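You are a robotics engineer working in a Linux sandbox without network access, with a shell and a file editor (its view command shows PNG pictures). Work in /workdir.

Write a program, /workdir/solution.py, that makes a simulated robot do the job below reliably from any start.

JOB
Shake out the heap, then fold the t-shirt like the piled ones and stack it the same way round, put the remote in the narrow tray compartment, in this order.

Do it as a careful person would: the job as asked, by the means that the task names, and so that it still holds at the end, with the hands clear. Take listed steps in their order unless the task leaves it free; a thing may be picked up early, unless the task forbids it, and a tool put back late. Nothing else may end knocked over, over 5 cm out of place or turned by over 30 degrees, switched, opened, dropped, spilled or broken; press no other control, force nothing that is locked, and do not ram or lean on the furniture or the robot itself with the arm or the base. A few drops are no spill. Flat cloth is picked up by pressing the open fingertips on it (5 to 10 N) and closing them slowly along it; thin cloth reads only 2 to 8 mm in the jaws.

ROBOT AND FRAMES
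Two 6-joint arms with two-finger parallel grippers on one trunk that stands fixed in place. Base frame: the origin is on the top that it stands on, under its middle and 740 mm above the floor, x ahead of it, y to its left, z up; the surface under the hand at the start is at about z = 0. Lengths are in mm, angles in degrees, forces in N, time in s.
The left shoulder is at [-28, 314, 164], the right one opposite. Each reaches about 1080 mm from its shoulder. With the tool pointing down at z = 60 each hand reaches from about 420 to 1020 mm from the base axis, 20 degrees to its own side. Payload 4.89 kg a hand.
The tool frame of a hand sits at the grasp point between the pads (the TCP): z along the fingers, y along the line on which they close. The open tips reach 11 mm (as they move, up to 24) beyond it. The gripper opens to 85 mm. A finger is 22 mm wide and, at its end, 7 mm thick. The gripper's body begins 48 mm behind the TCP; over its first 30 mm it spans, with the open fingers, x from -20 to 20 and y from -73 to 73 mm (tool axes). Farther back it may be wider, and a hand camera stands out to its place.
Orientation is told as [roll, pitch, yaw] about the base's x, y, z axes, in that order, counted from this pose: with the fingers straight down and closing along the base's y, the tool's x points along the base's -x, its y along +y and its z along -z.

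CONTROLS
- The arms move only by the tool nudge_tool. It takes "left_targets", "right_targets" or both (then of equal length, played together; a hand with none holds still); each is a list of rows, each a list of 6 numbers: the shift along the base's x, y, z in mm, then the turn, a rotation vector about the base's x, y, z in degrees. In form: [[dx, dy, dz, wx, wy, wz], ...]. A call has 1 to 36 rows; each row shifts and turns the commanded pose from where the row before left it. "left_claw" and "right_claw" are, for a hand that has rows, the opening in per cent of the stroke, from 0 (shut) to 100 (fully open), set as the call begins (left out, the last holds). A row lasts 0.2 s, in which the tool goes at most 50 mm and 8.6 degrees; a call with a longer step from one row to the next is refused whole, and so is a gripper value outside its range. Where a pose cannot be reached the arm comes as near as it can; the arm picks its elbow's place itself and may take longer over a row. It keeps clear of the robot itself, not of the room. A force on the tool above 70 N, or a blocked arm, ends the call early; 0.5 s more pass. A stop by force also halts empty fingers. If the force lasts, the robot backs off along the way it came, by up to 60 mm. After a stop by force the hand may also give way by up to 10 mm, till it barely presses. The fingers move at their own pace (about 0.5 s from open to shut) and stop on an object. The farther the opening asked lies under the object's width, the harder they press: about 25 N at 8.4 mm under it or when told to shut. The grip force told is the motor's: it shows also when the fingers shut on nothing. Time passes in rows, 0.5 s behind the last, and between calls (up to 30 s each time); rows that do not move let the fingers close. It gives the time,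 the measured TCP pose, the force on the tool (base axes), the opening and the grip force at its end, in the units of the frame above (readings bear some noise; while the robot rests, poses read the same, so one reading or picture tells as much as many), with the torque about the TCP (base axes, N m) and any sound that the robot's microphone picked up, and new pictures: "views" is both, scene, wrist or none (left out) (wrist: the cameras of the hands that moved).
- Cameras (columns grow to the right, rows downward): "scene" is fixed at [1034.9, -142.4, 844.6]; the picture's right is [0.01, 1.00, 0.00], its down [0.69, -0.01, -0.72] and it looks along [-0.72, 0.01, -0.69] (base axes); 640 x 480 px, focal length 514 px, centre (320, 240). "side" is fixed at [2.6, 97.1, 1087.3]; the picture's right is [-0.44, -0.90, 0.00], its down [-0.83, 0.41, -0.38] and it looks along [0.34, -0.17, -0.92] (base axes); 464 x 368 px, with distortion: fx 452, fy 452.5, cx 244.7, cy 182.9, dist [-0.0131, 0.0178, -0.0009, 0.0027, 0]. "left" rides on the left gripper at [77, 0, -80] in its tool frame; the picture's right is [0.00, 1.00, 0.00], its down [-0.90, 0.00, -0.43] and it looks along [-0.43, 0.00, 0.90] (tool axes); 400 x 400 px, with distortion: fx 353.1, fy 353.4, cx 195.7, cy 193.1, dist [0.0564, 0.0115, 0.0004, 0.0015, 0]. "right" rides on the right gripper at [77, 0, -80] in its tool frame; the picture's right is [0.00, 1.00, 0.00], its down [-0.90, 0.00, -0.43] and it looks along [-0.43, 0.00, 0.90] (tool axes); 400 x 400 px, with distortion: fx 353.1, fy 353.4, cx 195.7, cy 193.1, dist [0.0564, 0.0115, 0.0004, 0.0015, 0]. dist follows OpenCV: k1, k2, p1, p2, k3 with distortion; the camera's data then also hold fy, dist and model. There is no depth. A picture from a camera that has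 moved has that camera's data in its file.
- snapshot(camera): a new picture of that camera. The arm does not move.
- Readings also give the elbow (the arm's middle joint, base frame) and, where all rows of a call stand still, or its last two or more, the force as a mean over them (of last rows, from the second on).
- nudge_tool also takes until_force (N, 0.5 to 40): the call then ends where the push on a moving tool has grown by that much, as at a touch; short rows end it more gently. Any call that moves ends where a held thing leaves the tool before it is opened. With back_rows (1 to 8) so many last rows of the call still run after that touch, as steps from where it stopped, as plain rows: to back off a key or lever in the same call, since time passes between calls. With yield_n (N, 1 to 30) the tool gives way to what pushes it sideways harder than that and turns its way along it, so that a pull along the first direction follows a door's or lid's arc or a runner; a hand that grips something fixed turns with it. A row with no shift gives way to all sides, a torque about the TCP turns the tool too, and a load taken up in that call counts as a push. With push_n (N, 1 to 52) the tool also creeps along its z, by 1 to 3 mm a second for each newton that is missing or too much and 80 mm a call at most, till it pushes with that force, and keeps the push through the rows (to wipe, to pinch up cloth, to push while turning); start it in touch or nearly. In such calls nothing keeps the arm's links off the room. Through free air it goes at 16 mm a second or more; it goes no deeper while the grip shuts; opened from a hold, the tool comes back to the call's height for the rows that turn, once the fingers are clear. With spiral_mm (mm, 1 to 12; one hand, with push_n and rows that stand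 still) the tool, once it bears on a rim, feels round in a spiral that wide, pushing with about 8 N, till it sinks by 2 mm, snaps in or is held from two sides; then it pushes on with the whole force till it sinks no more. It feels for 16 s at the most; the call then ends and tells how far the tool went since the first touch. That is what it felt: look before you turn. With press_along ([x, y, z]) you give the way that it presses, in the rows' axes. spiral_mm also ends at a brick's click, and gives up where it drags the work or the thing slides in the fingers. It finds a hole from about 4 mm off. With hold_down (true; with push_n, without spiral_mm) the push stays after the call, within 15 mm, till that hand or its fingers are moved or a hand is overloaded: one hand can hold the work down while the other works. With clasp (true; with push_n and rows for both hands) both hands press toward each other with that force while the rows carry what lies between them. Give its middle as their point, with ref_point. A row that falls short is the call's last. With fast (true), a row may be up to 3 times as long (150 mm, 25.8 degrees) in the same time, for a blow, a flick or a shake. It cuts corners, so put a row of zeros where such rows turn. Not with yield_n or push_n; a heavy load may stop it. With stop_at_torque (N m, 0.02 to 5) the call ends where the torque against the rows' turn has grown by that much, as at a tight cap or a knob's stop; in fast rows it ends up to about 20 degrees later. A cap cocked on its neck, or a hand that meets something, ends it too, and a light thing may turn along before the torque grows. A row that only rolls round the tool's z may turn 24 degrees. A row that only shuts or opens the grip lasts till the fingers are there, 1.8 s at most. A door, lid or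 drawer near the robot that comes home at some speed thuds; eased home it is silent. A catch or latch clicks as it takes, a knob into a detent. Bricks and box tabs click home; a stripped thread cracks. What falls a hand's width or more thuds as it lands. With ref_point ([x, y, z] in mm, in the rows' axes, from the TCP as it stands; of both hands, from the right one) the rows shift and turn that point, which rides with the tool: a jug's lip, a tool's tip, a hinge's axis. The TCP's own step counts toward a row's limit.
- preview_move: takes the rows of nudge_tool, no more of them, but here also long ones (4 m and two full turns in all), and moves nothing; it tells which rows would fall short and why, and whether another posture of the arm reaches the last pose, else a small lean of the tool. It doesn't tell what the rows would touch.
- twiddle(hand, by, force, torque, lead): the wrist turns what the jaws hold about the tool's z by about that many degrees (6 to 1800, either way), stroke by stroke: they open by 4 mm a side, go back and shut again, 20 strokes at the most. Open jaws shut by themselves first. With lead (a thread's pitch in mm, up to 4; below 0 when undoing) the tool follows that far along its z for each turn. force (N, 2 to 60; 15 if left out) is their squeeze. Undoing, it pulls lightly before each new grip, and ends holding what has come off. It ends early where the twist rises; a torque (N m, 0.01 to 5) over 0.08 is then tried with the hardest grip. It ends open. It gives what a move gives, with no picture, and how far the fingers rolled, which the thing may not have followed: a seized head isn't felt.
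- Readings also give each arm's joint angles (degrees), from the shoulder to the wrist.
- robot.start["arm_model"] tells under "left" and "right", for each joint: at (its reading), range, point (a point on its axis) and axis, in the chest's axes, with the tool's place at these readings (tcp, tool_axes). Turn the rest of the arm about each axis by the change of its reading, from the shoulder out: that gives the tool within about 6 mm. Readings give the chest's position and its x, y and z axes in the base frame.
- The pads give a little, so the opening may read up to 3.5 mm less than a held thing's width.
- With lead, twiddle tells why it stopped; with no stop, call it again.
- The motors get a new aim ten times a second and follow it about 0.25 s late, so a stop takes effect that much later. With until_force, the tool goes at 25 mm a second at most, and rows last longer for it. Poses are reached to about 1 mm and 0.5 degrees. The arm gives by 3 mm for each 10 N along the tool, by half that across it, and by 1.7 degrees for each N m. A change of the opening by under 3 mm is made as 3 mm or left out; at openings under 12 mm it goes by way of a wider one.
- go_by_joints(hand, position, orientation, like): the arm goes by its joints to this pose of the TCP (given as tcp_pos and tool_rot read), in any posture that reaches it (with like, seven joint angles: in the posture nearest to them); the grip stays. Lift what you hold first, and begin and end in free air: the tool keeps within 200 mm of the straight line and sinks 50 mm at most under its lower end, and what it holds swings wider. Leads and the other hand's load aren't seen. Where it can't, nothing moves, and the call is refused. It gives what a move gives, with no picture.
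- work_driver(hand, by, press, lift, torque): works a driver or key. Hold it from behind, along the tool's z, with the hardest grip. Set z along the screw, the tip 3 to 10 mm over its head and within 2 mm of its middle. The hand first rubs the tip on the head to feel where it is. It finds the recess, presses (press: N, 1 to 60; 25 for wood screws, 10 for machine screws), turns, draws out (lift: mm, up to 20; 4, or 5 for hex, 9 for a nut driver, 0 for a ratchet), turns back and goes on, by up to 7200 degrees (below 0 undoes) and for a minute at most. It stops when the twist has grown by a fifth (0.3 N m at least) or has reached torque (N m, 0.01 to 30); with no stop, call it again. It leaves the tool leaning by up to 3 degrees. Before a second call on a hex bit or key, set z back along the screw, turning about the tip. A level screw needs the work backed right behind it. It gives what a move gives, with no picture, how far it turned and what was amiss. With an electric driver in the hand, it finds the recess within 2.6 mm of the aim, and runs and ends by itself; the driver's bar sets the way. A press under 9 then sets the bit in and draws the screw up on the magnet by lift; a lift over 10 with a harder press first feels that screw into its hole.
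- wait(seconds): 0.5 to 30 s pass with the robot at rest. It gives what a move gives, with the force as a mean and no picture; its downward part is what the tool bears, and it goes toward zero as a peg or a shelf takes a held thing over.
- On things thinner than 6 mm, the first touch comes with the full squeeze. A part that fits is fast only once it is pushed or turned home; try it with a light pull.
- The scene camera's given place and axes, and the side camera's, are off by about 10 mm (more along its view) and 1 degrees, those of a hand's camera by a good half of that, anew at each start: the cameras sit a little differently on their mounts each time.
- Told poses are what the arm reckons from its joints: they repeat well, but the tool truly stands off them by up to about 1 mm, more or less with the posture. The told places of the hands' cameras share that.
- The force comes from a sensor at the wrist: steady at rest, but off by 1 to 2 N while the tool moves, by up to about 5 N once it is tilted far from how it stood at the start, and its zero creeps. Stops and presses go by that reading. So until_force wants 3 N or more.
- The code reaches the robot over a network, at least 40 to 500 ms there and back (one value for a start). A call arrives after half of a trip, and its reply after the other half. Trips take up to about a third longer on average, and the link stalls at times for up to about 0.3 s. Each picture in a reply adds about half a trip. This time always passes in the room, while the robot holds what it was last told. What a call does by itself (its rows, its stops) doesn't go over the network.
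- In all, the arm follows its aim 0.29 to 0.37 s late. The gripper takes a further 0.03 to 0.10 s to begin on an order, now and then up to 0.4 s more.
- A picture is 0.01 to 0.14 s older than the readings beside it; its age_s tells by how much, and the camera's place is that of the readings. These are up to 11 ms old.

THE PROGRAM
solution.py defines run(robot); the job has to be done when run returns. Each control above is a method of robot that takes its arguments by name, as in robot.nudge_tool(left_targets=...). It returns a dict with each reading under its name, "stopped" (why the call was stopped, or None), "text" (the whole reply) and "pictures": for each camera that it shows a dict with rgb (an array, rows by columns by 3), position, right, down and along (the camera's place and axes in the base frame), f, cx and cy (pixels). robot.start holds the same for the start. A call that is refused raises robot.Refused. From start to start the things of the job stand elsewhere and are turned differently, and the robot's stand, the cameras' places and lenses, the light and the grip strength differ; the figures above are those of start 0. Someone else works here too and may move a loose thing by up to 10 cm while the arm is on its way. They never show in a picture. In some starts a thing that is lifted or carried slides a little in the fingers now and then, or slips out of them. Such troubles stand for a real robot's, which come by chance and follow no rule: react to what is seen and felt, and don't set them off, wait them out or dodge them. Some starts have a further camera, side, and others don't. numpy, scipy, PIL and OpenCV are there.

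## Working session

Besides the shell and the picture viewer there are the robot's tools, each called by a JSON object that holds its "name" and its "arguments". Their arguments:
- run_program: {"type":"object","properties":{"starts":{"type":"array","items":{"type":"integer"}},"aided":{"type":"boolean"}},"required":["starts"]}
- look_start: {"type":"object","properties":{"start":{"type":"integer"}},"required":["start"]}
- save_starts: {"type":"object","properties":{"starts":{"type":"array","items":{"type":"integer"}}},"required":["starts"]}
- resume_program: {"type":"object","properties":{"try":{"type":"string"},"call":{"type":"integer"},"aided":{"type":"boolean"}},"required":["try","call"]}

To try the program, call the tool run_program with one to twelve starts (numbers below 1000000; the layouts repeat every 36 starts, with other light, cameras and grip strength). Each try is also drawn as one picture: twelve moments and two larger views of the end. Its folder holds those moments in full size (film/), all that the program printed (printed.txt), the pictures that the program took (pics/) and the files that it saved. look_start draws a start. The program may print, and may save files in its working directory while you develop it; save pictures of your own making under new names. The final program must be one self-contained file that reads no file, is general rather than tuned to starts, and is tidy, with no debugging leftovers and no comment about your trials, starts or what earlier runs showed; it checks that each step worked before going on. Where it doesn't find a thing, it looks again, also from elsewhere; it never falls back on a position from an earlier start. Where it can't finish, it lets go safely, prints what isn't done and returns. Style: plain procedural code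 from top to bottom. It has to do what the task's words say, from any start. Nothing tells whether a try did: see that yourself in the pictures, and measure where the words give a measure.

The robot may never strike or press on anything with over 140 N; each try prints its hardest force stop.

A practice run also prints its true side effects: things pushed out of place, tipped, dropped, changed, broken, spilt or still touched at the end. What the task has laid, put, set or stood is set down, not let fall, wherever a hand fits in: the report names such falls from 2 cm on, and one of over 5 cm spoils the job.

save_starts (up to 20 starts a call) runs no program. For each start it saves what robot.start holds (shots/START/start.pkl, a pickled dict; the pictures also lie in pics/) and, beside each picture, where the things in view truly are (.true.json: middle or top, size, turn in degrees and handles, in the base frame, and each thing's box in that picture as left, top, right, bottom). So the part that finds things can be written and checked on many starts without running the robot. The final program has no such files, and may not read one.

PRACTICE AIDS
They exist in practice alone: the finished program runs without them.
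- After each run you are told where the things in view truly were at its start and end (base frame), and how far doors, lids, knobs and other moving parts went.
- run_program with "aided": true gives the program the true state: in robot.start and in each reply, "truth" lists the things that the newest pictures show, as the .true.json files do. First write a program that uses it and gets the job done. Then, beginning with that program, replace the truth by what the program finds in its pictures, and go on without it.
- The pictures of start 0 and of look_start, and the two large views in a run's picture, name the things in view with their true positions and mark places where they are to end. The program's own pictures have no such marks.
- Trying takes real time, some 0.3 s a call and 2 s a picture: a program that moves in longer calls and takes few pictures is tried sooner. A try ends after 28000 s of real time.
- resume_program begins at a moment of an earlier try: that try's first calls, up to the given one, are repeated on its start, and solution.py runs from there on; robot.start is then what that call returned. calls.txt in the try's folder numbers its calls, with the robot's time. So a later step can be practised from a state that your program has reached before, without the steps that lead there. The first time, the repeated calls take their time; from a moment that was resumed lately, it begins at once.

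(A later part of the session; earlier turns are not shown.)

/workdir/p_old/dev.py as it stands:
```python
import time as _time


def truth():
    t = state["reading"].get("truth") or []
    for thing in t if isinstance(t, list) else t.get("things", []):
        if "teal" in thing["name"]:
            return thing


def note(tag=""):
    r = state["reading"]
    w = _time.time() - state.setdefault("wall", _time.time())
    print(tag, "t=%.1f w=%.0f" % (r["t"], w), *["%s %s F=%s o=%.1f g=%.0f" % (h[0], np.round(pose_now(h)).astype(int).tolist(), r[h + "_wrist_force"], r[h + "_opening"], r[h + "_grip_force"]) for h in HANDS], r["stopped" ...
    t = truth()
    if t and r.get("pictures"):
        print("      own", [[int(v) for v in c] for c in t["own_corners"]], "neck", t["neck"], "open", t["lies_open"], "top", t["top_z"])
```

```bash
cd /workdir && cat p/30_hands.py p/40_eyes.py
```

```text
# ---------------------------------------------------------------- the hands

PINCH_OPENING = 36.0
PARKED = {"left": pose_at((450, 470), 280, -20, (0, 0)), "right": pose_at((450, -480), 300, 40, (0, 0))}


def holds(hand):
    return state["shut"][hand] and opening(hand) > 1.0


def check_hold(hands):
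    if not all(holds(hand) for hand in hands):
        raise Setback("the cloth slipped out of a hand")


def travel(goals, jaws=None, clear=125.0, then=None):
    """Takes empty hands up, across and down to their goals, and on to the poses in then.
    Where they would be in each other's way they go in turn, or by way of their parking places."""
    best = None
    for order in ("together", "left", "right", "around"):
        ways = {}
        for hand, goal in goals.items():
            here = pose_now(hand)
            risen = pose_at(here, max(clear, here[2]), here[3])
            over = pose_at(goal, max(clear, goal[2]), goal[3]) if goal[2] < clear else goal
            between = {"together": [], hand: [over], "around": [PARKED[hand]]}.get(order, [risen])
            ways[hand] = [risen] + between + [over, goal] + ([then[hand]] if then else [])
        paths = plan(ways, loose=True)
        room = room_for(paths).min()
        if best is None or room > best[0] + 3:
            best = room, paths
        if room > 26:
            break
    return follow(best[1], jaws)


def pinch_options(hand, spot, closing, liked_yaw=None):
    """Poses that set the open fingertips on the table at the spot, closing along that bearing."""
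    poses, costs = [], []
    yaw_now = pose_now(hand)[3]
    for twist in (0, -15, 15):
        side = heading(closing + twist + 90)
        for tilt in (0, -12, 12, -24, 24, -35, 35, -45, 45):
            height = 11 * abs(np.sin(np.radians(tilt))) - 1
            for turn in (-360, -180, 0, 180):
                yaw = (closing + 90) % 180 + twist + turn
                poses.append(pose_at(spot - 6 * np.sign(tilt) * side, height, yaw, side * tilt))
                turning = abs(yaw - yaw_now) / 180 if liked_yaw is None else ((yaw - liked_yaw) / 70) ** 2
                costs.append(tilt ** 2 / 300 + twist ** 2 / 100 + turning)
    return np.array(poses), np.array(costs)


def pinch_poses(spots):
    """The best poses, and their cost, for pinches at {hand: (spot, closing bearing[, liked yaw])}."""
    return best_poses({hand: pinch_options(hand, *spot) for hand, spot in spots.items()}, hover=40)


def press_down(goals, force=7.0):
    """Lowers the hands until each presses with that force or is at its goal."""
    pending = dict(goals)
    for _ in goals:
        rows = max(1 + int(abs(pose_now(hand)[2] - goal[2]) / 3.2) for hand, goal in pending.items())
        paths = {hand: np.linspace(pose_now(hand), goal, rows + 1)[1:] for hand, goal in pending.items()}
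        stopped = play(paths, until_force=force)["stopped"] or ""
        pending = {hand: goal for hand, goal in pending.items() if hand not in stopped}
        if not stopped or not pending:
            break


def pinch(spots, width=PINCH_OPENING):
    """Pinches cloth off the table and tells whether every hand got hold of it."""
    goals, _ = pinch_poses(spots)
    travel({hand: shifted(goal, z=40) for hand, goal in goals.items()}, dict.fromkeys(goals, width),
           then={hand: shifted(goal, z=11) for hand, goal in goals.items()})
    pending = goals
    for attempt in range(2):
        if attempt:
            play({hand: shifted(pose_now(hand), z=2)[None] for hand in pending}, dict.fromkeys(pending, width))
        press_down({hand: shifted(goal, z=-1 - attempt) for hand, goal in pending.items()})
        rest(pending, dict.fromkeys(pending, 0.0))
        pending = {hand: goal for hand, goal in pending.items()
                   if not holds(hand) or state["reading"][hand + "_grip_force"] < 12}
        if not pending:
            break
    if all(holds(hand) for hand in goals):
        return True
    release(goals)
    return False


def release(hands, width=26.0, away=(0, 0)):
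    """Opens the jaws and draws them out of the cloth, first toward away and then up."""
    rest(hands, dict.fromkeys(hands, width))
    away = np.array(away, float)
    poses = {hand: pose_now(hand) for hand in hands}
    move({hand: [shifted(pose, 0.7 * away, 14), pose_at(pose[:2] + away, pose[2] + 60, pose[3])]
          for hand, pose in poses.items()})


def hold_now(poses=None):
    """How the two hands stand: their middle, the bearing and distance from right to left, their own yaws."""
    left, right = (poses[hand] if poses else pose_now(hand) for hand in HANDS)
    angle = 90 + wrapped(bearing(left - right) - 90)
    yaws = {"left": left[3] - angle, "right": right[3] - angle}
    return (left + right)[:2] / 2, angle, np.linalg.norm((left - right)[:2]), yaws


def carrying(stations, width=None, step=45.5, starts=None):
    """The paths that carry cloth between the hands through stations (middle, height, bearing from right to left)."""
    _, _, width_now, yaws = hold_now(starts)
    reach = (width or width_now) / 2
    return plan({hand: [pose_at(np.array(middle) + SIDE[hand] * heading(angle) * reach, z, yaws[hand] + angle)
                        for middle, z, angle in stations] for hand in HANDS}, step, starts=starts)


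def carry(stations, width=None, step=45.5):
    follow(carrying(stations, width, step))
    check_hold(HANDS)


def pull_taut(most):
    """Draws the hands apart until the cloth pulls, by most at the most, and eases off again."""
    outward = {hand: SIDE[hand] * heading(hold_now()[1]) for hand in HANDS}
    steps = np.arange(4.0, most / 2 + 4, 4.0)
    play({hand: np.array([shifted(pose_now(hand), step * outward[hand]) for step in steps]) for hand in HANDS},
         until_force=3.0)
    play({hand: shifted(pose_now(hand), -6 * outward[hand])[None] for hand in HANDS})
    check_hold(HANDS)


def shake(hands):
    """Flicks the hanging shirt up and down, along a slant that leaves the arms room."""
    for out in (50, 20, -20, -50):
        flicks = ([(out, 50)] * 2 + [(-0.4 * out, -10)] * 2) * 2 + [(0, 0)] * 2
        paths = {hand: np.array([shifted(pose_now(hand), (dx, 0), dz) for dx, dz in flicks]) for hand in hands}
        if room_for(paths).min() > 20:
            follow(paths, fast=True)
            break
    check_hold(hands)


# ---------------------------------------------------------------- the cameras
# Pictures from the hand cameras are redrawn as maps of a level plane, rows along x and columns along y.

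CELL = 2.0
GRID = np.stack(np.meshgrid(np.arange(-60, 700, CELL), np.arange(-760, 580, CELL), indexing="ij"), axis=-1)
VIEW_HEIGHT = 585.0
WORK_VIEW = ("right", (425, -165))
VIEWS = {"left": [("left", xy) for xy in ((390, 260), (400, 60), (300, 360), (450, 420))],
         "right": [("right", xy) for xy in ((440, -430), (425, -165), (300, -540), (400, -20))]}
PILE_TOP, REMOTE_TOP, TRAY_TOP = 46.0, 25.0, 24.0
REMOTE_SIZE, TRAY_SIZE = np.array([110.0, 40.0]), np.array([350.0, 235.0])
COMPARTMENT_SIZE, COMPARTMENT_OFFSET = np.array([70.0, 220.0]), 135.0


def take_picture(hand, xy, height=VIEW_HEIGHT, yaw=0.0):
    """A picture from above xy, or None if the arm cannot get there. The camera looks straight down."""
    other = HANDS[hand == "left"]
    view = pose_at(np.array(xy) + 26 * heading(yaw), height - 127, yaw, 25 * heading(yaw))
    try:
        travel({hand: view, other: PARKED[other]}, {hand: 85.0})
    except Setback:
        return None
    return dict(rest([hand], views="wrist")["pictures"][hand], hand=hand)


def camera_of(picture, mount=None):
    """The camera's place and axes, corrected for how it sits on its mount."""
    mount = state["mount"][picture["hand"]] if mount is None else mount
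    axes = np.c_[picture["right"], picture["down"], picture["along"]]
    return picture["position"] + axes @ mount[:3], axes @ Rotation.from_rotvec(mount[3:], degrees=True).as_matrix()


def colours_at(picture, points, z):
    """The picture's colours at an array of points on the level z; NaN where it does not show them."""
    place, axes = camera_of(picture)
    rays = (np.dstack([points, np.full(points.shape[:2], z)]) - place) @ axes
    x, y = np.moveaxis(np.clip(rays[..., :2] / np.maximum(rays[..., 2:], 1), -0.9, 0.9), -1, 0)
    k1, k2, p1, p2, k3 = picture.get("dist", np.zeros(5))
    square = x * x + y * y
    radial = 1 + square * (k1 + square * (k2 + square * k3))
    columns = picture["cx"] + picture["f"] * (x * radial + 2 * p1 * x * y + p2 * (square + 2 * x * x))
    rows = picture["cy"] + picture.get("fy", picture["f"]) * (y * radial + 2 * p2 * x * y + p1 * (square + 2 * y * y))
    rgb = cv2.GaussianBlur(np.asarray(picture["rgb"], np.float32), (3, 3), 0.7)
    return cv2.remap(rgb, columns.astype(np.float32), rows.astype(np.float32), cv2.INTER_LINEAR,
                     borderValue=(np.nan,) * 3)


def patches(mask, seeds, colours, least_area):
    """The filled patches of a mask that hold seeds, largest first, each with whether all of it is in view."""
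    unseen = cv2.dilate(np.isnan(colours[..., 0]).astype(np.uint8), np.ones((5, 5))) > 0
    clean = cv2.morphologyEx(mask.astype(np.uint8), cv2.MORPH_OPEN, np.ones((2, 2)), anchor=(0, 0))
    clean = np.roll(clean, (1, 1), axis=(0, 1)) & mask
    found = []
    for contour in sorted(cv2.findContours(clean, cv2.RETR_EXTERNAL, cv2.CHAIN_APPROX_NONE)[0], key=cv2.contourArea)[::-1]:
        if cv2.contourArea(contour) * CELL ** 2 < least_area:
            break
        patch = cv2.drawContours(np.zeros_like(clean), [contour], -1, 1, -1) > 0
        if seeds[patch].mean() > 0.25:
            found.append((patch, not unseen[patch].any()))
    return found


def cloth_patches(picture, z, allowed=True):
    """The patches of teal cloth, each with its white print and whether all of it is in view."""
    colours = colours_at(picture, GRID, z)
    red, green, blue = np.moveaxis(colours, -1, 0)
    teal = (green - red) / (green + red + 20) * (blue > 0.75 * green) * (blue < 1.4 * green) * allowed
    found = []
    for patch, whole in patches(teal > 0.14, teal > 0.24, colours, 2500):
        inner = cv2.erode(patch.astype(np.uint8), np.ones((5, 5))) > 0
        tint = min(1.06, np.median(blue[patch] / green[patch].clip(1)))
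        white = inner & (red > 2.2 * np.median(red[patch]) + 10) & (blue > 0.85 * tint * red) & (teal < 0.14)
        found.append((patch, white, whole))
    return found


def remote_in(picture):
    """The cells of the yellow remote, if all of it shows."""
    colours = colours_at(picture, GRID, REMOTE_TOP / 2)
    red, green, blue = np.moveaxis(colours, -1, 0)
    yellow = (1 - (blue + 3) / (red + 3)) * (green > 0.6 * red) * (red > 35)
    for level in (0.55, 0.49, 0.43):
        for patch, whole in patches(yellow > level, yellow > level + 0.07, colours, 2500):
            hull = cv2.convexHull(np.argwhere(patch)[:, ::-1].astype(np.int32))
            cells = GRID[cv2.fillConvexPoly(np.zeros(patch.shape, np.uint8), hull, 1) > 0]
            if whole and np.abs(box_around(cells)[1] - REMOTE_SIZE - 4).max() < 13:
                return cells
    return None


def pile_in(picture, z=PILE_TOP):
    """The cells of the pile and of the largest blot of its print, if all of the pile shows."""
    for patch, white, whole in sorted(cloth_patches(picture, z), key=lambda found: -found[1].sum()):
        blots = cv2.morphologyEx(white.astype(np.uint8), cv2.MORPH_OPEN, cv2.getStructuringElement(cv2.MORPH_ELLIPSE, (17, 17)))
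        count, labels, stats, _ = cv2.connectedComponentsWithStats(blots)
        if whole and count > 1 and patch.sum() > 0.75 * box_around(GRID[patch])[1].prod() / CELL ** 2:
            return GRID[patch], GRID[labels == 1 + stats[1:, cv2.CC_STAT_AREA].argmax()]
    return None


def search(views, finder, name):
    """Looks from one view after another until the finder has something; gives that and the picture."""
    for view in views * 2:
        picture = take_picture(*view)
        found = None if picture is None else finder(picture)
        if found is not None:
            return found, picture
    raise Setback("the %s is nowhere to be seen" % name)


def landmark_in(picture):
    """A well-defined point for each camera: the middle of the pile's print, or of the remote."""
    if picture["hand"] == "left":
        found = pile_in(picture)
        return None if found is None else np.r_[found[1].mean(0), PILE_TOP]
    cells = remote_in(picture)
    return None if cells is None else np.r_[cells.mean(0), REMOTE_TOP / 2]


def landmark_misfits(mount, sightings):
    """How far the places of one landmark in several pictures disagree, with the camera mounted so."""
    spots = []
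    for picture, ray, z in sightings:
        place, axes = camera_of(picture, mount)
        spots.append(place[:2] + (axes @ ray)[:2] * (z - place[2]) / (axes @ ray)[2])
    return np.r_[(spots - np.mean(spots, axis=0)).ravel() / 0.7, mount / [4, 4, 4, 0.5, 0.5, 0.5]]


def calibrate(hand):
    """Finds how the hand's camera sits on its mount, from views of one landmark from several sides."""
    views = [(570, -80, 30, 70), (570, 0, 40, -150), (570, 0, 40, 150), (570, 80, 30, -70), (410, 80, 10, 10), (400, 0, 10, 0)]
    for _ in range(3):
        mark, _ = search(VIEWS[hand], landmark_in, "pile" if hand == "left" else "remote")
        sightings = []
        for height, yaw, ahead, aside in views:
            xy = placed((ahead, -SIDE[hand] * aside), np.r_[mark[:2], -SIDE[hand] * yaw])
            picture = take_picture(hand, xy, height, -SIDE[hand] * yaw)
            point = None if picture is None else landmark_in(picture)
            if point is not None:
                place, axes = camera_of(picture)
                sightings.append((picture, (point - place) @ axes, point[2]))
        if len(sightings) >= 4:
            fit = least_squares(landmark_misfits, np.zeros(6), args=(sightings,))
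            if np.abs(fit.fun).max() < 5:
                state["mount"][hand] = fit.x
                return


def rim_contrast(picture, frames):
    """For each frame, how much brighter it is just outside a tray lying there than on its rim."""
    edge = np.linspace(-0.42, 0.42, 14)
    ring = np.vstack([np.c_[edge, np.full(14, side / 2)][:, ::order] for side in (-1, 1) for order in (-1, 1)])
    outward = np.trunc(2 * ring)
    inside, outside = (np.log(colours_at(picture, np.array([placed(ring * TRAY_SIZE + step * outward, frame) for frame in frames]),
                                         TRAY_TOP)[..., 0] + 8) for step in (-3, 3))
    return np.nan_to_num(outside - inside).mean(axis=1)


def find_tray():
    """Looks at the tray, and notes where it, its narrow compartment and the pile are.
    The pile's frame points from its collar to its fold; the print lies toward the fold."""
    known = [("left", state["pile"][:2] + (85, 0))] if "pile" in state else []
    (_, blot), picture = search(known + VIEWS["left"], pile_in, "pile")
    pile, size = box_around(pile_in(picture, PILE_TOP - 12)[0])
    pile[2] = wrapped(pile[2] + 180 * (local(blot.mean(0), pile)[0] < 0))
    tray = pile
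    for reach, count in (((52, 24, 6), (27, 13, 9)), ((4, 4, 1.5), (9, 9, 7))):
        steps = np.stack(np.meshgrid(*map(np.linspace, -np.array(reach), reach, count)), axis=-1).reshape(-1, 3)
        frames = np.c_[placed(steps[:, :2], tray), tray[2] + steps[:, 2]]
        tray = frames[rim_contrast(picture, frames).argmax()]
    free_end = -np.sign(local(pile[:2], tray)[0])
    state.update(tray=tray, compartment=np.r_[placed((free_end * COMPARTMENT_OFFSET, 0), tray), tray[2]])
    return pile, size, blot.mean(0)


def look_at_shirt(z=4.0):
    """The loose shirt from above: its cells, its outline, and the area of print that shows."""
    allowed = beyond_box(GRID, state["pile"], state["pile size"]) > 12
    views = [WORK_VIEW] + VIEWS["right"]
    shirt = None
    for _ in range(len(views)):
        picture = take_picture(*views.pop(0))
        if picture is None:
            continue
        remote = remote_in(picture)
        if remote is not None:
            state["remote"] = box_around(remote)[0]
        shift = (GRID - camera_of(picture)[0][:2]) * PILE_TOP / VIEW_HEIGHT
        found = cloth_patches(picture, z, allowed & (beyond_box(GRID - shift, state["pile"], state["pile size"]) > 12))
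        if found:
            patch, white, whole = found[0]
            rim = patch & (cv2.erode(patch.astype(np.uint8), np.ones((3, 3))) == 0)
            again = shirt is not None
            shirt = {"cells": GRID[patch], "outline": GRID[rim], "patch": patch, "print": white.sum() * CELL ** 2}
            if whole or again:
                break
            middle = (shirt["cells"].min(0) + shirt["cells"].max(0)) / 2
            views.insert(0, ("right", np.clip(middle + (50, 0), (330, -520), (460, -20))))
    if shirt is None:
        raise Setback("the shirt is nowhere to be seen")
    return shirt
```

```bash
cd /workdir && cat p/50_shapes.py
```

```text
# ---------------------------------------------------------------- the shirt's shape
# The shirt's frame has its origin in the middle of the hem and points to the collar.

HALF_WIDTH, LENGTH, SPAN = 157.0, 420.0, 476.0
TAPER = 4.0
EDGES = np.array([(u, side * v) for side in (1, -1) for u, v in np.vstack([
    np.linspace((60, HALF_WIDTH), (225, HALF_WIDTH), 18), np.linspace((386, 122), (409, 64), 10)])])
COLLAR = np.array([(u, side * v) for side in (1, -1) for u, v in ((-15, 76), (-12, 68), (-7, 60), (0, 52), (-4, 45),
                                                                  (-9, 37), (-13, 25), (-15, 10))])
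HEM_BEARINGS = {"hem and sleeve": -90, "sleeve and hem": 90}


def find_hem(shirt):
    """The frame in which the outline is most like a hem between two side seams, and how like (up to 1)."""
    coarse = cv2.resize(shirt["patch"].astype(np.float32), None, fx=0.5, fy=0.5, interpolation=cv2.INTER_AREA)
    offsets = np.stack(np.meshgrid(*[np.arange(-60, 61) * 2 * CELL] * 2, indexing="ij"), axis=-1)
    best = -1, None
    expected = HEM_BEARINGS.get(state["last hold"])
    for angle in range(-180, 180, 4) if expected is None else range(expected - 40, expected + 41, 4):
        u, v = np.moveaxis(local(offsets, np.array([0, 0, angle])), -1, 0)
        outside = np.where(u < 125, np.maximum(-u, np.abs(v) - HALF_WIDTH), np.inf)
        inner, outer = np.abs(outside + 22) < 14, np.abs(outside - 22) < 14
        likeness = cv2.filter2D(coarse, -1, inner / inner.sum() - outer / outer.sum(), borderType=cv2.BORDER_CONSTANT)
        if likeness.max() > best[0]:
            row, column = np.unravel_index(likeness.argmax(), likeness.shape)
            best = likeness.max(), np.r_[GRID[2 * row, 2 * column], angle]
    return best[1], best[0]


def pinchable(shirt):
    """The cells of cloth where open fingers find bare table around them."""
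    cells = shirt["cells"]
    free = (cells[:, 0] < TABLE_FRONT - 17) & (cells[:, 0] > 135) & (cells[:, 1] > -660)
    free &= beyond_box(cells, state["tray"], TRAY_SIZE) > 28
    free &= beyond_box(cells, state["remote"], REMOTE_SIZE) > 28
    if not free.any():
        raise Setback("the shirt lies where it cannot be pinched")
    return cells[free]


def corner_spot(cells, worth):
    """A place to pinch, just inside the cell that is worth most."""
    return cells[np.linalg.norm(cells - cells[worth.argmax()], axis=1) < 25].mean(0)


def spot_near(cells, tip):
    return corner_spot(cells, -np.linalg.norm(cells - tip, axis=1))


def hem_spot(cells, frame, side):
    u, v = local(cells, frame).T
    return corner_spot(cells, side * v - u - 2 * np.maximum(0, u - 110))


def sleeve_spot(cells, frame, side):
    u, v = local(cells, frame).T
    return corner_spot(cells, side * v + 0.1 * u - 2 * np.maximum(0, np.abs(u - 320) - 70))


def sleeve_reach(shirt, frame, side):
    u, v = local(shirt["outline"], frame).T
    return np.max(side * v, where=np.abs(u - 320) < 90, initial=0)


def farthest_ends(cells):
    hull = cv2.convexHull(cells.astype(np.float32))[:, 0]
    lengths = np.linalg.norm(hull[:, None] - hull, axis=2)
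    return hull[list(np.unravel_index(lengths.argmax(), lengths.shape))].astype(float)


def find_collar(shirt, frame):
    """The middle between the collar's tips."""
    u, v = local(shirt["outline"], frame).T
    steps = np.stack(np.meshgrid(np.arange(-18, 13, 1.5), np.arange(-45, 46, 1.5)), axis=-1).reshape(-1, 2)
    places = placed(steps + (np.max(u, where=np.abs(v) < 80, initial=0), 0), frame)
    outline = cKDTree(shirt["outline"])
    misfits = [np.minimum(outline.query(places[:, None] + placed(COLLAR, np.r_[0, 0, frame[2] + turn]))[0], 8).mean(axis=1)
               for turn in (-8, -4, 0, 4, 8)]
    return places[np.min(misfits, axis=0).argmin()]


def collar_frame(collar, angle):
    return np.r_[collar - LENGTH * heading(angle), angle]


def edge_line(shirt, frame, side, begin=70.0, end=375.0):
    """How far from the axis a straight edge on this side lies, at the begin and at the end."""
    u, v = local(shirt["outline"], frame).T
    marks = np.linspace(begin, end, 12)
    reach = np.array([np.max(side * v, where=np.abs(u - mark) < 6, initial=-np.inf) for mark in marks])
    seen = np.isfinite(reach)
    if seen.sum() < 8:
        raise Setback("the shirt has lost its shape")
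    return np.polyval(np.polyfit(marks[seen], reach[seen], 1), [begin, end])


def along_seams(shirt, frame):
    """The frame of the flat shirt: from midway between its side seams through its collar."""
    for _ in range(2):
        left, right = (edge_line(shirt, frame, side, 70, 190).mean() for side in (1, -1))
        collar = find_collar(shirt, frame)
        frame = collar_frame(collar, bearing(collar - placed((130, (left - right) / 2), frame)))
    return frame


def along_creases(shirt, frame, sides):
    """The frame of a shirt that is folded on these sides: along the creases, through the collar."""
    for _ in range(2):
        frame = collar_frame(find_collar(shirt, frame), frame[2])
        slopes = [side * (np.diff(edge_line(shirt, frame, side))[0] - TAPER) / 305 for side in sides]
        frame = collar_frame(placed((LENGTH, 0), frame), frame[2] + np.degrees(np.arctan(np.mean(slopes))))
    return frame


def ready_to_fold(shirt, tries):
    """The shirt's frame if it lies flat and face down with its collar away from the robot, else None.
    The more tries it has taken, the less is asked of it."""
    frame, likeness = find_hem(shirt)
    if likeness < 0.85 or shirt["print"] > 400 or abs(wrapped(frame[2])) > 25:
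        return None
    frame = along_seams(shirt, frame)
    misfit = np.percentile(cKDTree(shirt["outline"]).query(placed(EDGES, frame))[0], 88)
    cells = pinchable(shirt)
    hem = max(local(hem_spot(cells, frame, side), frame)[0] for side in (1, -1))
    sleeve = min(sleeve_reach(shirt, frame, side) for side in (1, -1))
    if misfit < 16 + 3 * tries and hem < 50 + 8 * tries and sleeve > 172 - 5 * tries:
        return frame
    return None


def ends_face_down(shirt, left, right):
    """Whether the shirt will lie face down after a hold by these places. What lies behind the hands turns over."""
    turns_over = local(shirt["cells"].mean(0), np.r_[right, bearing(left - right)])[1] > 0
    return turns_over == (shirt["print"] > 400), turns_over


def open_holds(shirt, frame):
    """The holds for a shirt whose hem shows. The last hold should not turn it over, since that curls the hem."""
    cells = pinchable(shirt)
    found = []
    for side in (1, -1):
        hem, other, sleeve = hem_spot(cells, frame, side), hem_spot(cells, frame, -side), sleeve_spot(cells, frame, side)
        face_down, turns_over = ends_face_down(shirt, hem, other)
        again = state["last hold"] == "hem"
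        found.append((hem, other, "hem", 3.5 if not face_down else 2.5 if turns_over or again else 0))
        for left, right, kind in ((hem, sleeve, "hem and sleeve"), (sleeve, hem, "sleeve and hem")):
            more = 1.5 + (not ends_face_down(shirt, left, right)[0]) - sleeve_reach(shirt, frame, side) / SPAN
            found.append((left, right, kind, more))
    return found


def corner_holds(shirt):
    """The holds for a shirt that was laid down half open: what hung lowest is a corner, and
    the sharpest other tip at a side's length from it is most likely the next corner."""
    cells = pinchable(shirt)
    tips = cv2.approxPolyDP(cv2.convexHull(shirt["cells"].astype(np.float32)), 6, True)[:, 0].astype(float)
    spots = np.array([spot_near(cells, tip) for tip in tips])
    cover = (np.linalg.norm(shirt["cells"] - tips[:, None], axis=2) < 65).sum(1) * CELL ** 2 / (np.pi * 65 ** 2)
    promise = tips[:, 0] / 1700 - cover - np.linalg.norm(spots - tips, axis=1) / 900
    lowest = np.argmax(tips[:, 0] / 500 - cover)
    found = []
    for k, length in enumerate(np.linalg.norm(tips - tips[lowest], axis=1)):
        more = 1 + 10 * (promise.max() - promise[k]) + max(0, 280 - length) / 30 + max(0, length - 370) / 250
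        for left, right in ((spots[k], spots[lowest]), (spots[lowest], spots[k])):
            found.append((left, right, "corners", more + 0.4 * (not ends_face_down(shirt, left, right)[0])))
    return found


def possible_holds(shirt):
    """Pairs of places by which two hands may open the shirt further. Each comes as the spots for the left
    and the right hand, what kind of hold it is, and how many more holds it is likely to need."""
    frame, likeness = find_hem(shirt)
    area = len(shirt["cells"]) * CELL ** 2
    if likeness > 0.87 and area > (0.55 if likeness > 0.96 else 0.7) * 2 * HALF_WIDTH * LENGTH:
        return open_holds(shirt, frame)
    if state["last hold"] is not None and area > 0.48 * 2 * HALF_WIDTH * LENGTH:
        return corner_holds(shirt)
    cells = pinchable(shirt)
    ends = farthest_ends(cells)
    if np.linalg.norm(ends[1] - ends[0]) < 385 or state["last hold"] is not None:
        return []
    first, last = (spot_near(cells, end) for end in ends)
    return [(first, last, "ends", 3), (last, first, "ends", 3)]
```

```bash
cd /workdir && cat p/60_shirt.py
```

```text
# ---------------------------------------------------------------- shaking the shirt out

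MOST_HOLDS = 18
LAY_Y = -172.0
LAY_END = {"hem": (170.0, 0.0), "hem and sleeve": (200.0, -20.0), "sleeve and hem": (200.0, 20.0),
           "corners": (200.0, 0.0), "ends": (225.0, 0.0)}


def free_strip():
    """The y at which the remote ends and the y at which the tray begins."""
    return box_corners(state["remote"], REMOTE_SIZE)[:, 1].max(), box_corners(state["tray"], TRAY_SIZE)[:, 1].min()


def lay_line():
    """The y along which the middle of the shirt is laid."""
    return min(LAY_Y, free_strip()[1] - SPAN / 2 - 18)


def trail_down():
    """Lays the shirt that hangs from the right hand out in a line across the table."""
    yaw = pose_now("right")[3]
    end = (330, min(20, free_strip()[1] - 50))
    move({"right": [pose_at((275, -500), 490, yaw), pose_at((290, -290), 250, yaw), pose_at(end, 12, yaw)]})
    release(["right"])


def lift_and_trail(shirt):
    """Takes the shirt up by its outermost tip, shakes it and trails it out."""
    cells = pinchable(shirt)
    middle = shirt["cells"].mean(0)
    best = np.inf, None
    for angle in range(0, 360, 30):
        spot = corner_spot(cells, cells @ heading(angle))
        for turn in (0, -40, 40, 90):
            spots = {"right": (spot, bearing(spot - middle) + turn, 20.0)}
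            cost = 2 * pinch_poses(spots)[1] + abs(turn) / 6 - np.linalg.norm(spot - middle) + 0.3 * spot[1]
            if cost < best[0]:
                best = cost, spots
    if not pinch(best[1]):
        return
    here = pose_now("right")
    move({"right": [pose_at((here[:2] + middle) / 2, 220, here[3]), pose_at((400, -250), 520, here[3])]})
    state["last hold"] = None
    shake(["right"])
    trail_down()


def hang_line(kind, width):
    """The y at which the middle between the hands hangs, clear of the tray."""
    return min(lay_line() + LAY_END[kind][1], free_strip()[1] - width / 2 - 40)


def lifting(kind, starts=None):
    """The paths that take the shirt up from a two-handed hold until it hangs square to the table."""
    middle, angle, width, _ = hold_now(starts)
    aloft = np.array([450, hang_line(kind, width)])
    return carrying([(0.8 * middle + 0.2 * aloft, 180, angle + (90 - angle) * 0.1),
                     (0.3 * middle + 0.7 * aloft, 430, angle + (90 - angle) * 0.55), (aloft, 450, 90)],
                    width - 12, starts=starts)


def choose_hold(shirt):
    """The two-handed hold that promises most and suits the arms, or None."""
    rated = []
    for left, right, kind, more in possible_holds(shirt):
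        angle = 90 + wrapped(bearing(left - right) - 90)
        if abs(angle - 90) < 125 and np.linalg.norm(left - right) > 230:
            spots = {"left": (left, angle, angle - 90), "right": (right, angle, angle - 90)}
            poses, cost = pinch_poses(spots)
            failures = sum(np.abs(np.r_[left, right] - failed).max() < 25 for failed in state["failed holds"])
            rated.append((cost + 20 * more + 25 * failures + ((angle - 90) / 70) ** 2, spots, kind, poses))
    for cost, spots, kind, poses in sorted(rated, key=lambda each: each[0])[:4]:
        if cost < 130 and room_for(lifting(kind, poses)).min() > 18:
            return spots, kind
    return None


def shake_and_lay(spots, kind):
    """Takes the shirt up in both hands, shakes it, and draws it flat over the table's front edge."""
    state["failed holds"].append(np.r_[spots["left"][0], spots["right"][0]])
    if not pinch(spots):
        return
    state["last hold"] = None
    follow(lifting(kind))
    check_hold(HANDS)
    pull_taut(50 if kind == "hem" else min(150, 548 - hold_now()[2]))
    shake(HANDS)
    end, y = LAY_END[kind][0], hang_line(kind, hold_now()[2])
    carry([((x, y), z, 90) for x, z in ((600, 405), (560, 305), (end + 200, 146), (end + 55, 22), (end, 7))])
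    release(HANDS, 30.0, (-10, 0))
    state.update({"last hold": kind, "failed holds": []})


def shake_out():
    """Works the shirt open until it lies flat and face down. Gives the last look at it and its frame."""
    kinds = []
    while True:
        shirt = look_at_shirt()
        if free_strip()[0] > lay_line() - SPAN / 2 - 12:
            park_remote()
            shirt = look_at_shirt()
        frame = ready_to_fold(shirt, max(0, kinds.count("hem") - 1)) if state["last hold"] == "hem" else None
        if frame is not None:
            return shirt, frame
        state["holds left"] -= 1
        if state["holds left"] < 0:
            raise Setback("the shirt would not lie flat")
        hold = choose_hold(shirt)
        if hold is None or kinds[-3:] + [hold[1]] == ["corners"] * 4:
            kinds.append("tip")
            lift_and_trail(shirt)
        else:
            kinds.append(hold[1])
            shake_and_lay(*hold)


# ---------------------------------------------------------------- folding and stacking
# A fold comes out nearer to the hands' goal than a mirror line would: the allowances make up for that.

SIDE_ALLOWANCE, END_ALLOWANCE = (7.0, 17.0), 17.0


def swing_over(ends, height):
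    """Takes each hand on an arc to its end pose; height is the arc's height as a part of its radius."""
    ways = {}
    for hand, end in ends.items():
        here = pose_now(hand)
        radius = np.linalg.norm((end - here)[:2]) / 2
        ways[hand] = [pose_at(here[:2] + (end - here)[:2] * (1 - np.cos(angle)) / 2,
                              here[2] + (end - here)[2] * angle / np.pi + max(40, height * radius) * np.sin(angle), here[3])
                      for angle in np.radians([45, 80, 115, 150])] + [end]
    move(ways, step=36)
    check_hold(ends)


def fold_side(shirt, frame, side, crease):
    """Folds one side of the shirt, with its sleeve, over onto its back. The crease is that far from its axis."""
    for attempt in range(3):
        if attempt:
            shirt = look_at_shirt()
            frame = collar_frame(find_collar(shirt, frame), frame[2])
        cells = pinchable(shirt)
        spots = hem_spot(cells, frame, side), sleeve_spot(cells, frame, side)
        choices = [{"left": (spots[k], frame[2] + 90), "right": (spots[1 - k], frame[2] + 90)} for k in (0, 1)]
        if pinch(min(choices, key=lambda each: pinch_poses(each)[1])):
            break
    else:
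        raise Setback("the side of the shirt could not be pinched")
    ends = {}
    for hand in HANDS:
        here = pose_now(hand)
        u, v = local(here[:2], frame)
        mirror = crease + np.interp(u, (10, 320), SIDE_ALLOWANCE)
        ends[hand] = pose_at(placed((u, 2 * side * mirror - v), frame), 11, here[3])
    swing_over(ends, 0.8)
    release(HANDS, 22.0, -side * 30 * heading(frame[2] + 90))


def fold_sides(shirt, frame):
    """Folds the flat shirt into a strip as wide as the pile. Gives a look at the strip and its frame."""
    half = state["fold size"][1] / 2
    fold_side(shirt, frame, 1, half)
    shirt = look_at_shirt()
    frame = along_creases(shirt, frame, (1,))
    first = edge_line(shirt, frame, 1)[1]
    if abs(first - half) > 26:
        raise Setback("the first side did not fold where it should")
    fold_side(shirt, frame, -1, half + 0.3 * (half - first))
    shirt = look_at_shirt(10.0)
    frame = along_creases(shirt, frame, (1, -1))
    left, right = (edge_line(shirt, frame, side, 200, 375).mean() for side in (1, -1))
    if abs(left + right - 2 * half) > 30 or abs(left - right) > 36:
        raise Setback("the second side did not fold where it should")
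    return shirt, frame


def end_spots(shirt, frame, inset):
    """Two places to pinch at the end opposite the collar, so far inside that end."""
    u, v = local(shirt["cells"], frame).T
    across = v[u < u.min() + 70]
    spots = {}
    for hand in HANDS:
        aside = (across.max() + across.min()) / 2 + SIDE[hand] * max(55, np.ptp(across) / 2 - 24)
        spots[hand] = placed((np.min(u, where=np.abs(v - aside) < 8, initial=u.min() + 70) + inset, aside), frame)
    return spots


def pinch_end(shirt, frame, inset, width):
    """Pinches the folded shirt with both hands at the end opposite its collar."""
    for attempt in range(3):
        spots = end_spots(look_at_shirt(10.0) if attempt else shirt, frame, inset)
        if pinch({hand: (spots[hand], frame[2], frame[2] - SIDE[hand] * 90) for hand in HANDS}, width):
            return
    raise Setback("the end of the shirt could not be pinched")


def fold_across(shirt, frame):
    """Folds the hem end of the strip over toward the collar."""
    pinch_end(shirt, frame, 13, PINCH_OPENING)
    mirror = LENGTH - state["fold size"][0] - END_ALLOWANCE
    ends = {}
    for hand in HANDS:
        here = pose_now(hand)
        u, v = local(here[:2], frame)
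        lean = placed((45, SIDE[hand] * 18), frame) - frame[:2]
        ends[hand] = pose_at(placed((2 * mirror - u, v), frame), 28, here[3], lean)
    swing_over(ends, 0.8)
    rest(HANDS, dict.fromkeys(HANDS, 22.0))
    move({hand: [shifted(pose_now(hand), 30 * heading(frame[2]), 2)] for hand in HANDS})
    release(HANDS, 22.0, 25 * heading(frame[2]))


def folded_frame(shirt, frame):
    """The frame of the folded shirt, if that has about the size of those on the pile."""
    for _ in range(2):
        left, right = (edge_line(shirt, frame, side, 215, 375) for side in (1, -1))
        frame = collar_frame(find_collar(shirt, frame), frame[2] + np.degrees(np.arctan(np.diff(left - right)[0] / 320)))
    if np.abs(np.ptp(local(shirt["outline"], frame), axis=0) - state["fold size"]).max() > 30:
        raise Setback("the folded shirt has not the size of those on the pile")
    return frame


def stack(frame):
    """Lifts the folded shirt by its fold and lays it on the pile, collar first, so that it turns face up."""
    state["pile"], state["pile size"], state["print"] = find_tray()
    pile = state["pile"]
    shirt = look_at_shirt(12.0)
    frame = folded_frame(shirt, frame)
    pinch_end(shirt, frame, 14, 46.0)
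    middle, angle, width, _ = hold_now()
    ahead = heading(frame[2])
    across_pile = pile[2] + 90 + wrapped(angle - frame[2] - 90)
    carry([(middle + 50 * ahead, 126, angle), (middle + 130 * ahead, 226, angle), (middle + 130 * ahead + (0, 30), 290, angle),
           (placed((20, -120), pile), 300, across_pile), (placed((-112, 0), pile), 284, across_pile)], width + 4)
    end = state["fold size"][0] / 2 - 28
    carry([(placed((u, 0), pile), z, across_pile) for u, z in ((-88, 225), (-8, 158), (end - 26, 92), (end, 58))], step=36)
    release(HANDS, 30.0, 8 * heading(pile[2]))


def fold_and_stack(shirt, frame):
    state["last hold"] = None
    shirt, frame = fold_sides(shirt, frame)
    fold_across(shirt, frame)
    stack(frame)
```

```bash
cd /workdir && cat p/70_remote.py p/80_run.py p/dev.py p/e13.py mk.sh
```

```text
# ---------------------------------------------------------------- the remote

def view_of(xy, height=VIEW_HEIGHT):
    return "left" if xy[1] > 0 else "right", xy, height


def find_remote():
    """Looks for the remote, then closer at it. Gives its frame."""
    known = [view_of(np.minimum(state["remote"][:2] + (30, 0), 460))] if "remote" in state else []
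    cells, _ = search(known + VIEWS["right"] + VIEWS["left"], remote_in, "remote")
    picture = take_picture(*view_of(cells.mean(0) + (10, 0), 390))
    closer = None if picture is None else remote_in(picture)
    state["remote"] = box_around(cells if closer is None else closer)[0]
    return state["remote"]


def holds_remote():
    return state["shut"]["right"] and abs(opening("right") - REMOTE_SIZE[1]) < 7


def set_remote_down():
    here = pose_now("right")
    press_down({"right": pose_at(here, 3, here[3], here[4:])}, 4.0)
    rest(["right"], {"right": REMOTE_SIZE[1] + 7})
    move({"right": [shifted(pose_now("right"), z=130)]})


def move_remote(remote, goal):
    """Grips the remote by its sides, carries it low to the frame goal, and sets it down."""
    yaw = goal[2] + wrapped(remote[2] - goal[2], 180)
    on_tray = beyond_box(box_corners(remote, REMOTE_SIZE), state["tray"], TRAY_SIZE).min() < 0
    grip = pose_at(remote, 14 if on_tray else 10, yaw, (0, 0))
    travel({"right": shifted(grip, z=45), "left": PARKED["left"]}, {"right": 62.0})
    press_down({"right": grip}, 6.0)
    rest(["right"], {"right": 0.0}, rows=2)
    if not holds_remote():
        release(["right"], 62.0)
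        return
    before = placed((-min(215, np.linalg.norm((goal - remote)[:2]) / 2), 0), goal)
    heights = [46 if beyond_box(xy, state["tray"], TRAY_SIZE) < 85 else 22 for xy in (remote[:2], before, goal[:2])]
    way = [pose_at(remote, heights[0], yaw, (0, 0)), pose_at(before, max(heights[:2]), goal[2], (0, 0))]
    move({"right": way + [pose_at(xy, max(heights), goal[2], (0, 0)) for xy in (before, goal)]}, step=36)
    if not holds_remote():
        raise Setback("the remote slipped out of the hand")
    set_remote_down()
    state["remote"] = goal


def park_remote():
    """Makes room for the shirt."""
    move_remote(find_remote(), np.array([430.0, -570.0, 90.0]))
    find_remote()


def put_remote_away():
    for _ in range(6):
        find_tray()
        remote, compartment = find_remote(), state["compartment"]
        if beyond_box(box_corners(remote, REMOTE_SIZE), compartment, COMPARTMENT_SIZE).max() < 3:
            return
        goal = compartment[:2] + 1.5 * unit(compartment[:2] - state["tray"][:2])
        move_remote(remote, np.r_[goal, (compartment[2] + 90) % 180])
    raise Setback("the remote would not go into its compartment")


# ---------------------------------------------------------------- the job

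def let_go():
    """Lays down whatever the hands hold and takes them clear."""
    try:
        holding = [hand for hand in HANDS if holds(hand)]
        if holds_remote():
            set_remote_down()
        elif any(pose_now(hand)[2] > 70 for hand in holding):
            poses = {hand: pose_now(hand) for hand in holding}
            if len(holding) == 1:
                other = HANDS[holding[0] == "left"]
                travel({other: PARKED[other]})
            shift = (340, -170) - np.mean([pose[:2] for pose in poses.values()], axis=0)
            move({hand: [pose_at(pose[:2] + shift, z, pose[3]) for z in (max(pose[2], 300), 30)] for hand, pose in poses.items()})
    except Setback as setback:
        print("Could not lay the load down first:", setback)
    rest(HANDS, {hand: max(30.0, opening(hand) + 7) for hand in HANDS})
    play({hand: np.linspace(pose_now(hand), shifted(pose_now(hand), z=60 * (pose_now(hand)[2] < 200)), 3)[1:] for hand in HANDS})


def prepare():
    for hand in HANDS:
        calibrate(hand)
    find_remote()
    state["pile"], state["pile size"], state["print"] = find_tray()
    state["fold size"] = state["pile size"]


def do_shirt():
    fold_and_stack(*shake_out())


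def run(robot):
    state.update({"robot": robot, "reading": robot.start, "shut": dict.fromkeys(HANDS, False), "holds left": MOST_HOLDS,
                  "last hold": None, "failed holds": [],
                  "mount": {hand: np.zeros(6) for hand in HANDS}})
    steps = [(prepare, "finding the things"), (do_shirt, "folding and stacking the shirt"),
             (put_remote_away, "putting the remote in the tray")]
    setbacks = 0
    while steps and setbacks < 12 and state["holds left"] >= 0:
        try:
            steps[0][0]()
            steps.pop(0)
        except (Setback, robot.Refused) as setback:
            print("Setback in %s: %s" % (steps[0][1], setback))
            setbacks += 1
            let_go()
    try:
        travel(PARKED)
    except (Setback, robot.Refused) as setback:
        print("The hands stay where they are:", setback)
    print("Not done: " + ", ".join(name for _, name in steps) if steps else "Done.")


# ==== development logging
import sys as _sys, time as _time, pickle as _pickle, traceback as _tb
_wall = _time.time()
_n = [0]
MOST_HOLDS = 9
_print = print
_log = open("log.txt", "w")


def print(*a, **k):
    _print(*a, file=_log, flush=True, **k)
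    if str(a[0]).startswith(("Setback", "Done", "Not done", "Could", "The hands", "RESULT")):
        _print(*a, **k)


def _truth(name="teal"):
    t = state["reading"].get("truth") or []
    return [x for x in (t if isinstance(t, list) else t.get("things", [])) if name in x["name"]]


def _r(a):
    return np.round(np.asarray(a, float), 0).astype(int).tolist()


def _note(tag):
    r = state["reading"]
    print("  %-14s c=%d t=%.0f w=%.0f" % (tag, _n[0], r["t"], _time.time() - _wall), *["%s %s F=%s o=%.1f g=%.0f" % (h[0], _r(pose_now(h)), _r(r[h + "_wrist_force"]), r[h + "_opening"], r[h + "_grip_force"]) for h in HANDS], (r.get("stopped") or "")[:40], sep=" | ")


def _wrap(name, after=None, before=None):
    inner = globals()[name]

    def outer(*a, **k):
        if before:
            before(*a, **k)
        out = inner(*a, **k)
        if after:
            after(out, *a, **k)
        return out
    globals()[name] = outer


def _after_look(shirt, *a):
    k = state["looks"] = state.get("looks", 0) + 1
    t = _truth()
    _note("LOOK %d" % k)
    if t:
        print("      own", _r(t[0]["own_corners"]), "neck", _r(t[0]["neck"]), "open", t[0]["lies_open"], "top", t[0]["top_z"])
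    print("      area %d print %d" % (len(shirt["cells"]) * 4, shirt["print"]))
    _pickle.dump({"picture": state["last picture"], "truth": t, "call": _n[0], "t": state["reading"]["t"], "state": {k: v for k, v in state.items() if k not in ("robot", "reading", "last picture")}}, open("look%02d.pkl" % k, "wb"))


def _after_tray(out):
    k = state["trays"] = state.get("trays", 0) + 1
    print("   TRAY c=%d pile" % _n[0], np.round(out[0], 1), np.round(out[1]), "print", np.round(out[2]), "tray", np.round(state["tray"], 1), "comp", np.round(state["compartment"], 1))
    print("      true", [(x["name"][:6], x.get("centre", x.get("top")), x.get("yaw")) for n in ("folded", "tray") for x in _truth(n)], [(x["centre"], x["corners"], x["neck"]) for x in _truth() if x["centre"][1] > 120])
    _pickle.dump({"picture": state["last picture"], "truth": _truth(""), "state": {k: v for k, v in state.items() if k not in ("robot", "reading", "last picture")}}, open("tray%02d.pkl" % k, "wb"))


def _count(robot):
    class Counted:
        Refused = robot.Refused
        start = robot.start

        def nudge_tool(self, **k):
            _n[0] += 1
            return robot.nudge_tool(**k)

        def snapshot(self, **k):
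            _n[0] += 1
            return robot.snapshot(**k)
    return Counted()


_wrap("take_picture", lambda p, *a, **k: state.__setitem__("last picture", p))
_wrap("look_at_shirt", _after_look)
_wrap("find_tray", _after_tray)
_wrap("find_remote", lambda out: print("   REMOTE", np.round(out, 1), [(x["centre"], x["yaw"]) for x in _truth("remote")]))
_wrap("least_squares", lambda fit, f, *a, **k: print("      calib n=%d max %.1f" % (len(k["args"][0]), np.abs(fit.fun).max()), np.round(fit.fun[:-6] * 0.7, 1)) if f is landmark_misfits else None)
_wrap("calibrate", lambda out, hand: (print("   MOUNT", hand, np.round(state["mount"][hand], 2)), _note("calibrated")))
_wrap("pinch", lambda ok, spots, *a: _note("pinch %s" % ok))
_wrap("pull_taut", lambda out, most: _note("taut %.0f" % hold_now()[2]), lambda most: _note("slack %.0f" % hold_now()[2]))
_wrap("release", None, lambda *a, **k: _note("release"))
_wrap("find_hem", lambda out, s: state.__setitem__("hem", (np.round(out[0]), round(float(out[1]), 2))))
_neck = lambda f: [_r(local(np.array(t["neck"][:2]), f)) for t in _truth()[:1]]
_wrap("along_seams", lambda f, s, *a: print("      SEAMS", np.round(f, 1), "misfit %.1f" % np.percentile(cKDTree(s["outline"]).query(placed(EDGES, f))[0], 88), "hem", [_r(local(hem_spot(pinchable(s), f, q), f)) for q in (1, -1)], "sleeves", [_r(sleeve_reach(s, f, q)) for q in (1, -1)], "neck", _neck(f)))
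_wrap("along_creases", lambda f, s, _, sides: print("      CREASES", np.round(f, 1), [_r(edge_line(s, f, q)) for q in sides], "end", _r(local(s["outline"], f)[:, 0].min()), "neck", _neck(f)))
_wrap("folded_frame", lambda f, s, *a: print("      BUNDLE", np.round(f, 1), "size", _r(np.ptp(local(s["outline"], f), axis=0)), [_r(edge_line(s, f, q, 215, 375)) for q in (1, -1)], "neck", _neck(f)))
_wrap("choose_hold", lambda out, s: print("      hem", state["hem"], "HOLD", out and (out[1], _r(out[0]["left"][0]), _r(out[0]["right"][0]))))
_wrap("fold_side", None, lambda s, f, side, *a: print("   FOLD SIDE", side))
_wrap("set_remote_down", None, lambda: _note("remote down"))
_wrap("let_go", None, lambda: (_note("let go"), print("      " + " < ".join(f.name for f in _tb.extract_tb(_sys.exc_info()[2])[::-1] if f.name != "outer"))))
_run = run


def run(robot):
    _run(_count(robot))
    _note("end")

def peek(tag):
    rest(HANDS, views="scene")
    _note(tag)
    t = _truth()[0]
    print("      own", _r(t["own_corners"]), "neck", _r(t["neck"]), "corners", _r(t["corners"]), "top", t["top_z"])


def run(robot):
    _restore(robot)
    pile = state["pile"]
    shirt = _pick_shirt = look_at_shirt(12.0)
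    frame = folded_frame(shirt, collar_frame(np.array([570., -160]), 0))
    INSET, OPEN, LEAN, END, ZEND = 14, 46.0, 52, 82, 62
    pinch_end(shirt, frame, INSET, OPEN)
    middle, angle, width, _ = hold_now()
    ahead = heading(frame[2])
    across_pile = pile[2] + 90 + wrapped(angle - frame[2] - 90)
    carry([(middle + 50 * ahead, 126, angle), (middle + 130 * ahead, 226, angle), (middle + 130 * ahead + (0, 30), 310, angle),
           (placed((20, -120), pile), 320, across_pile), (placed((-112, 0), pile), 315, across_pile)], width + 4)
    _, _, width, yaws = hold_now()
    ways = {}
    for hand in HANDS:
        side = {"left": 10, "right": -25}[hand]
        ways[hand] = [pose_at(placed((u, 0), pile) + SIDE[hand] * heading(across_pile) * width / 2, z, yaws[hand] + across_pile,
                              FREE if f is None else placed((LEAN * f, side), pile) - pile[:2])
                      for u, z, f in ((-112, 265, None), (-15, 168, 0.3), (END - 32, 100, 0.75), (END, ZEND, 1))]
    move(ways, step=34)
    peek("down")
    rest(HANDS, dict.fromkeys(HANDS, 24.0))
    move({hand: [shifted(pose_now(hand), 36 * heading(pile[2]), 8)] for hand in HANDS}, step=20)
    peek("out")
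    release(HANDS, 24.0, 10 * heading(pile[2]))
    peek("clear")
    find_tray()
    print("RESULT", _time.strftime("%H:%M:%S"))
#!/bin/bash
cd /workdir/p
if [ $# = 0 ]; then set -- [1-8]0_*.py dev.py; fi
if [ "$1" = final ]; then set -- [1-8]0_*.py; fi
cat "$@" > ../solution.py
```

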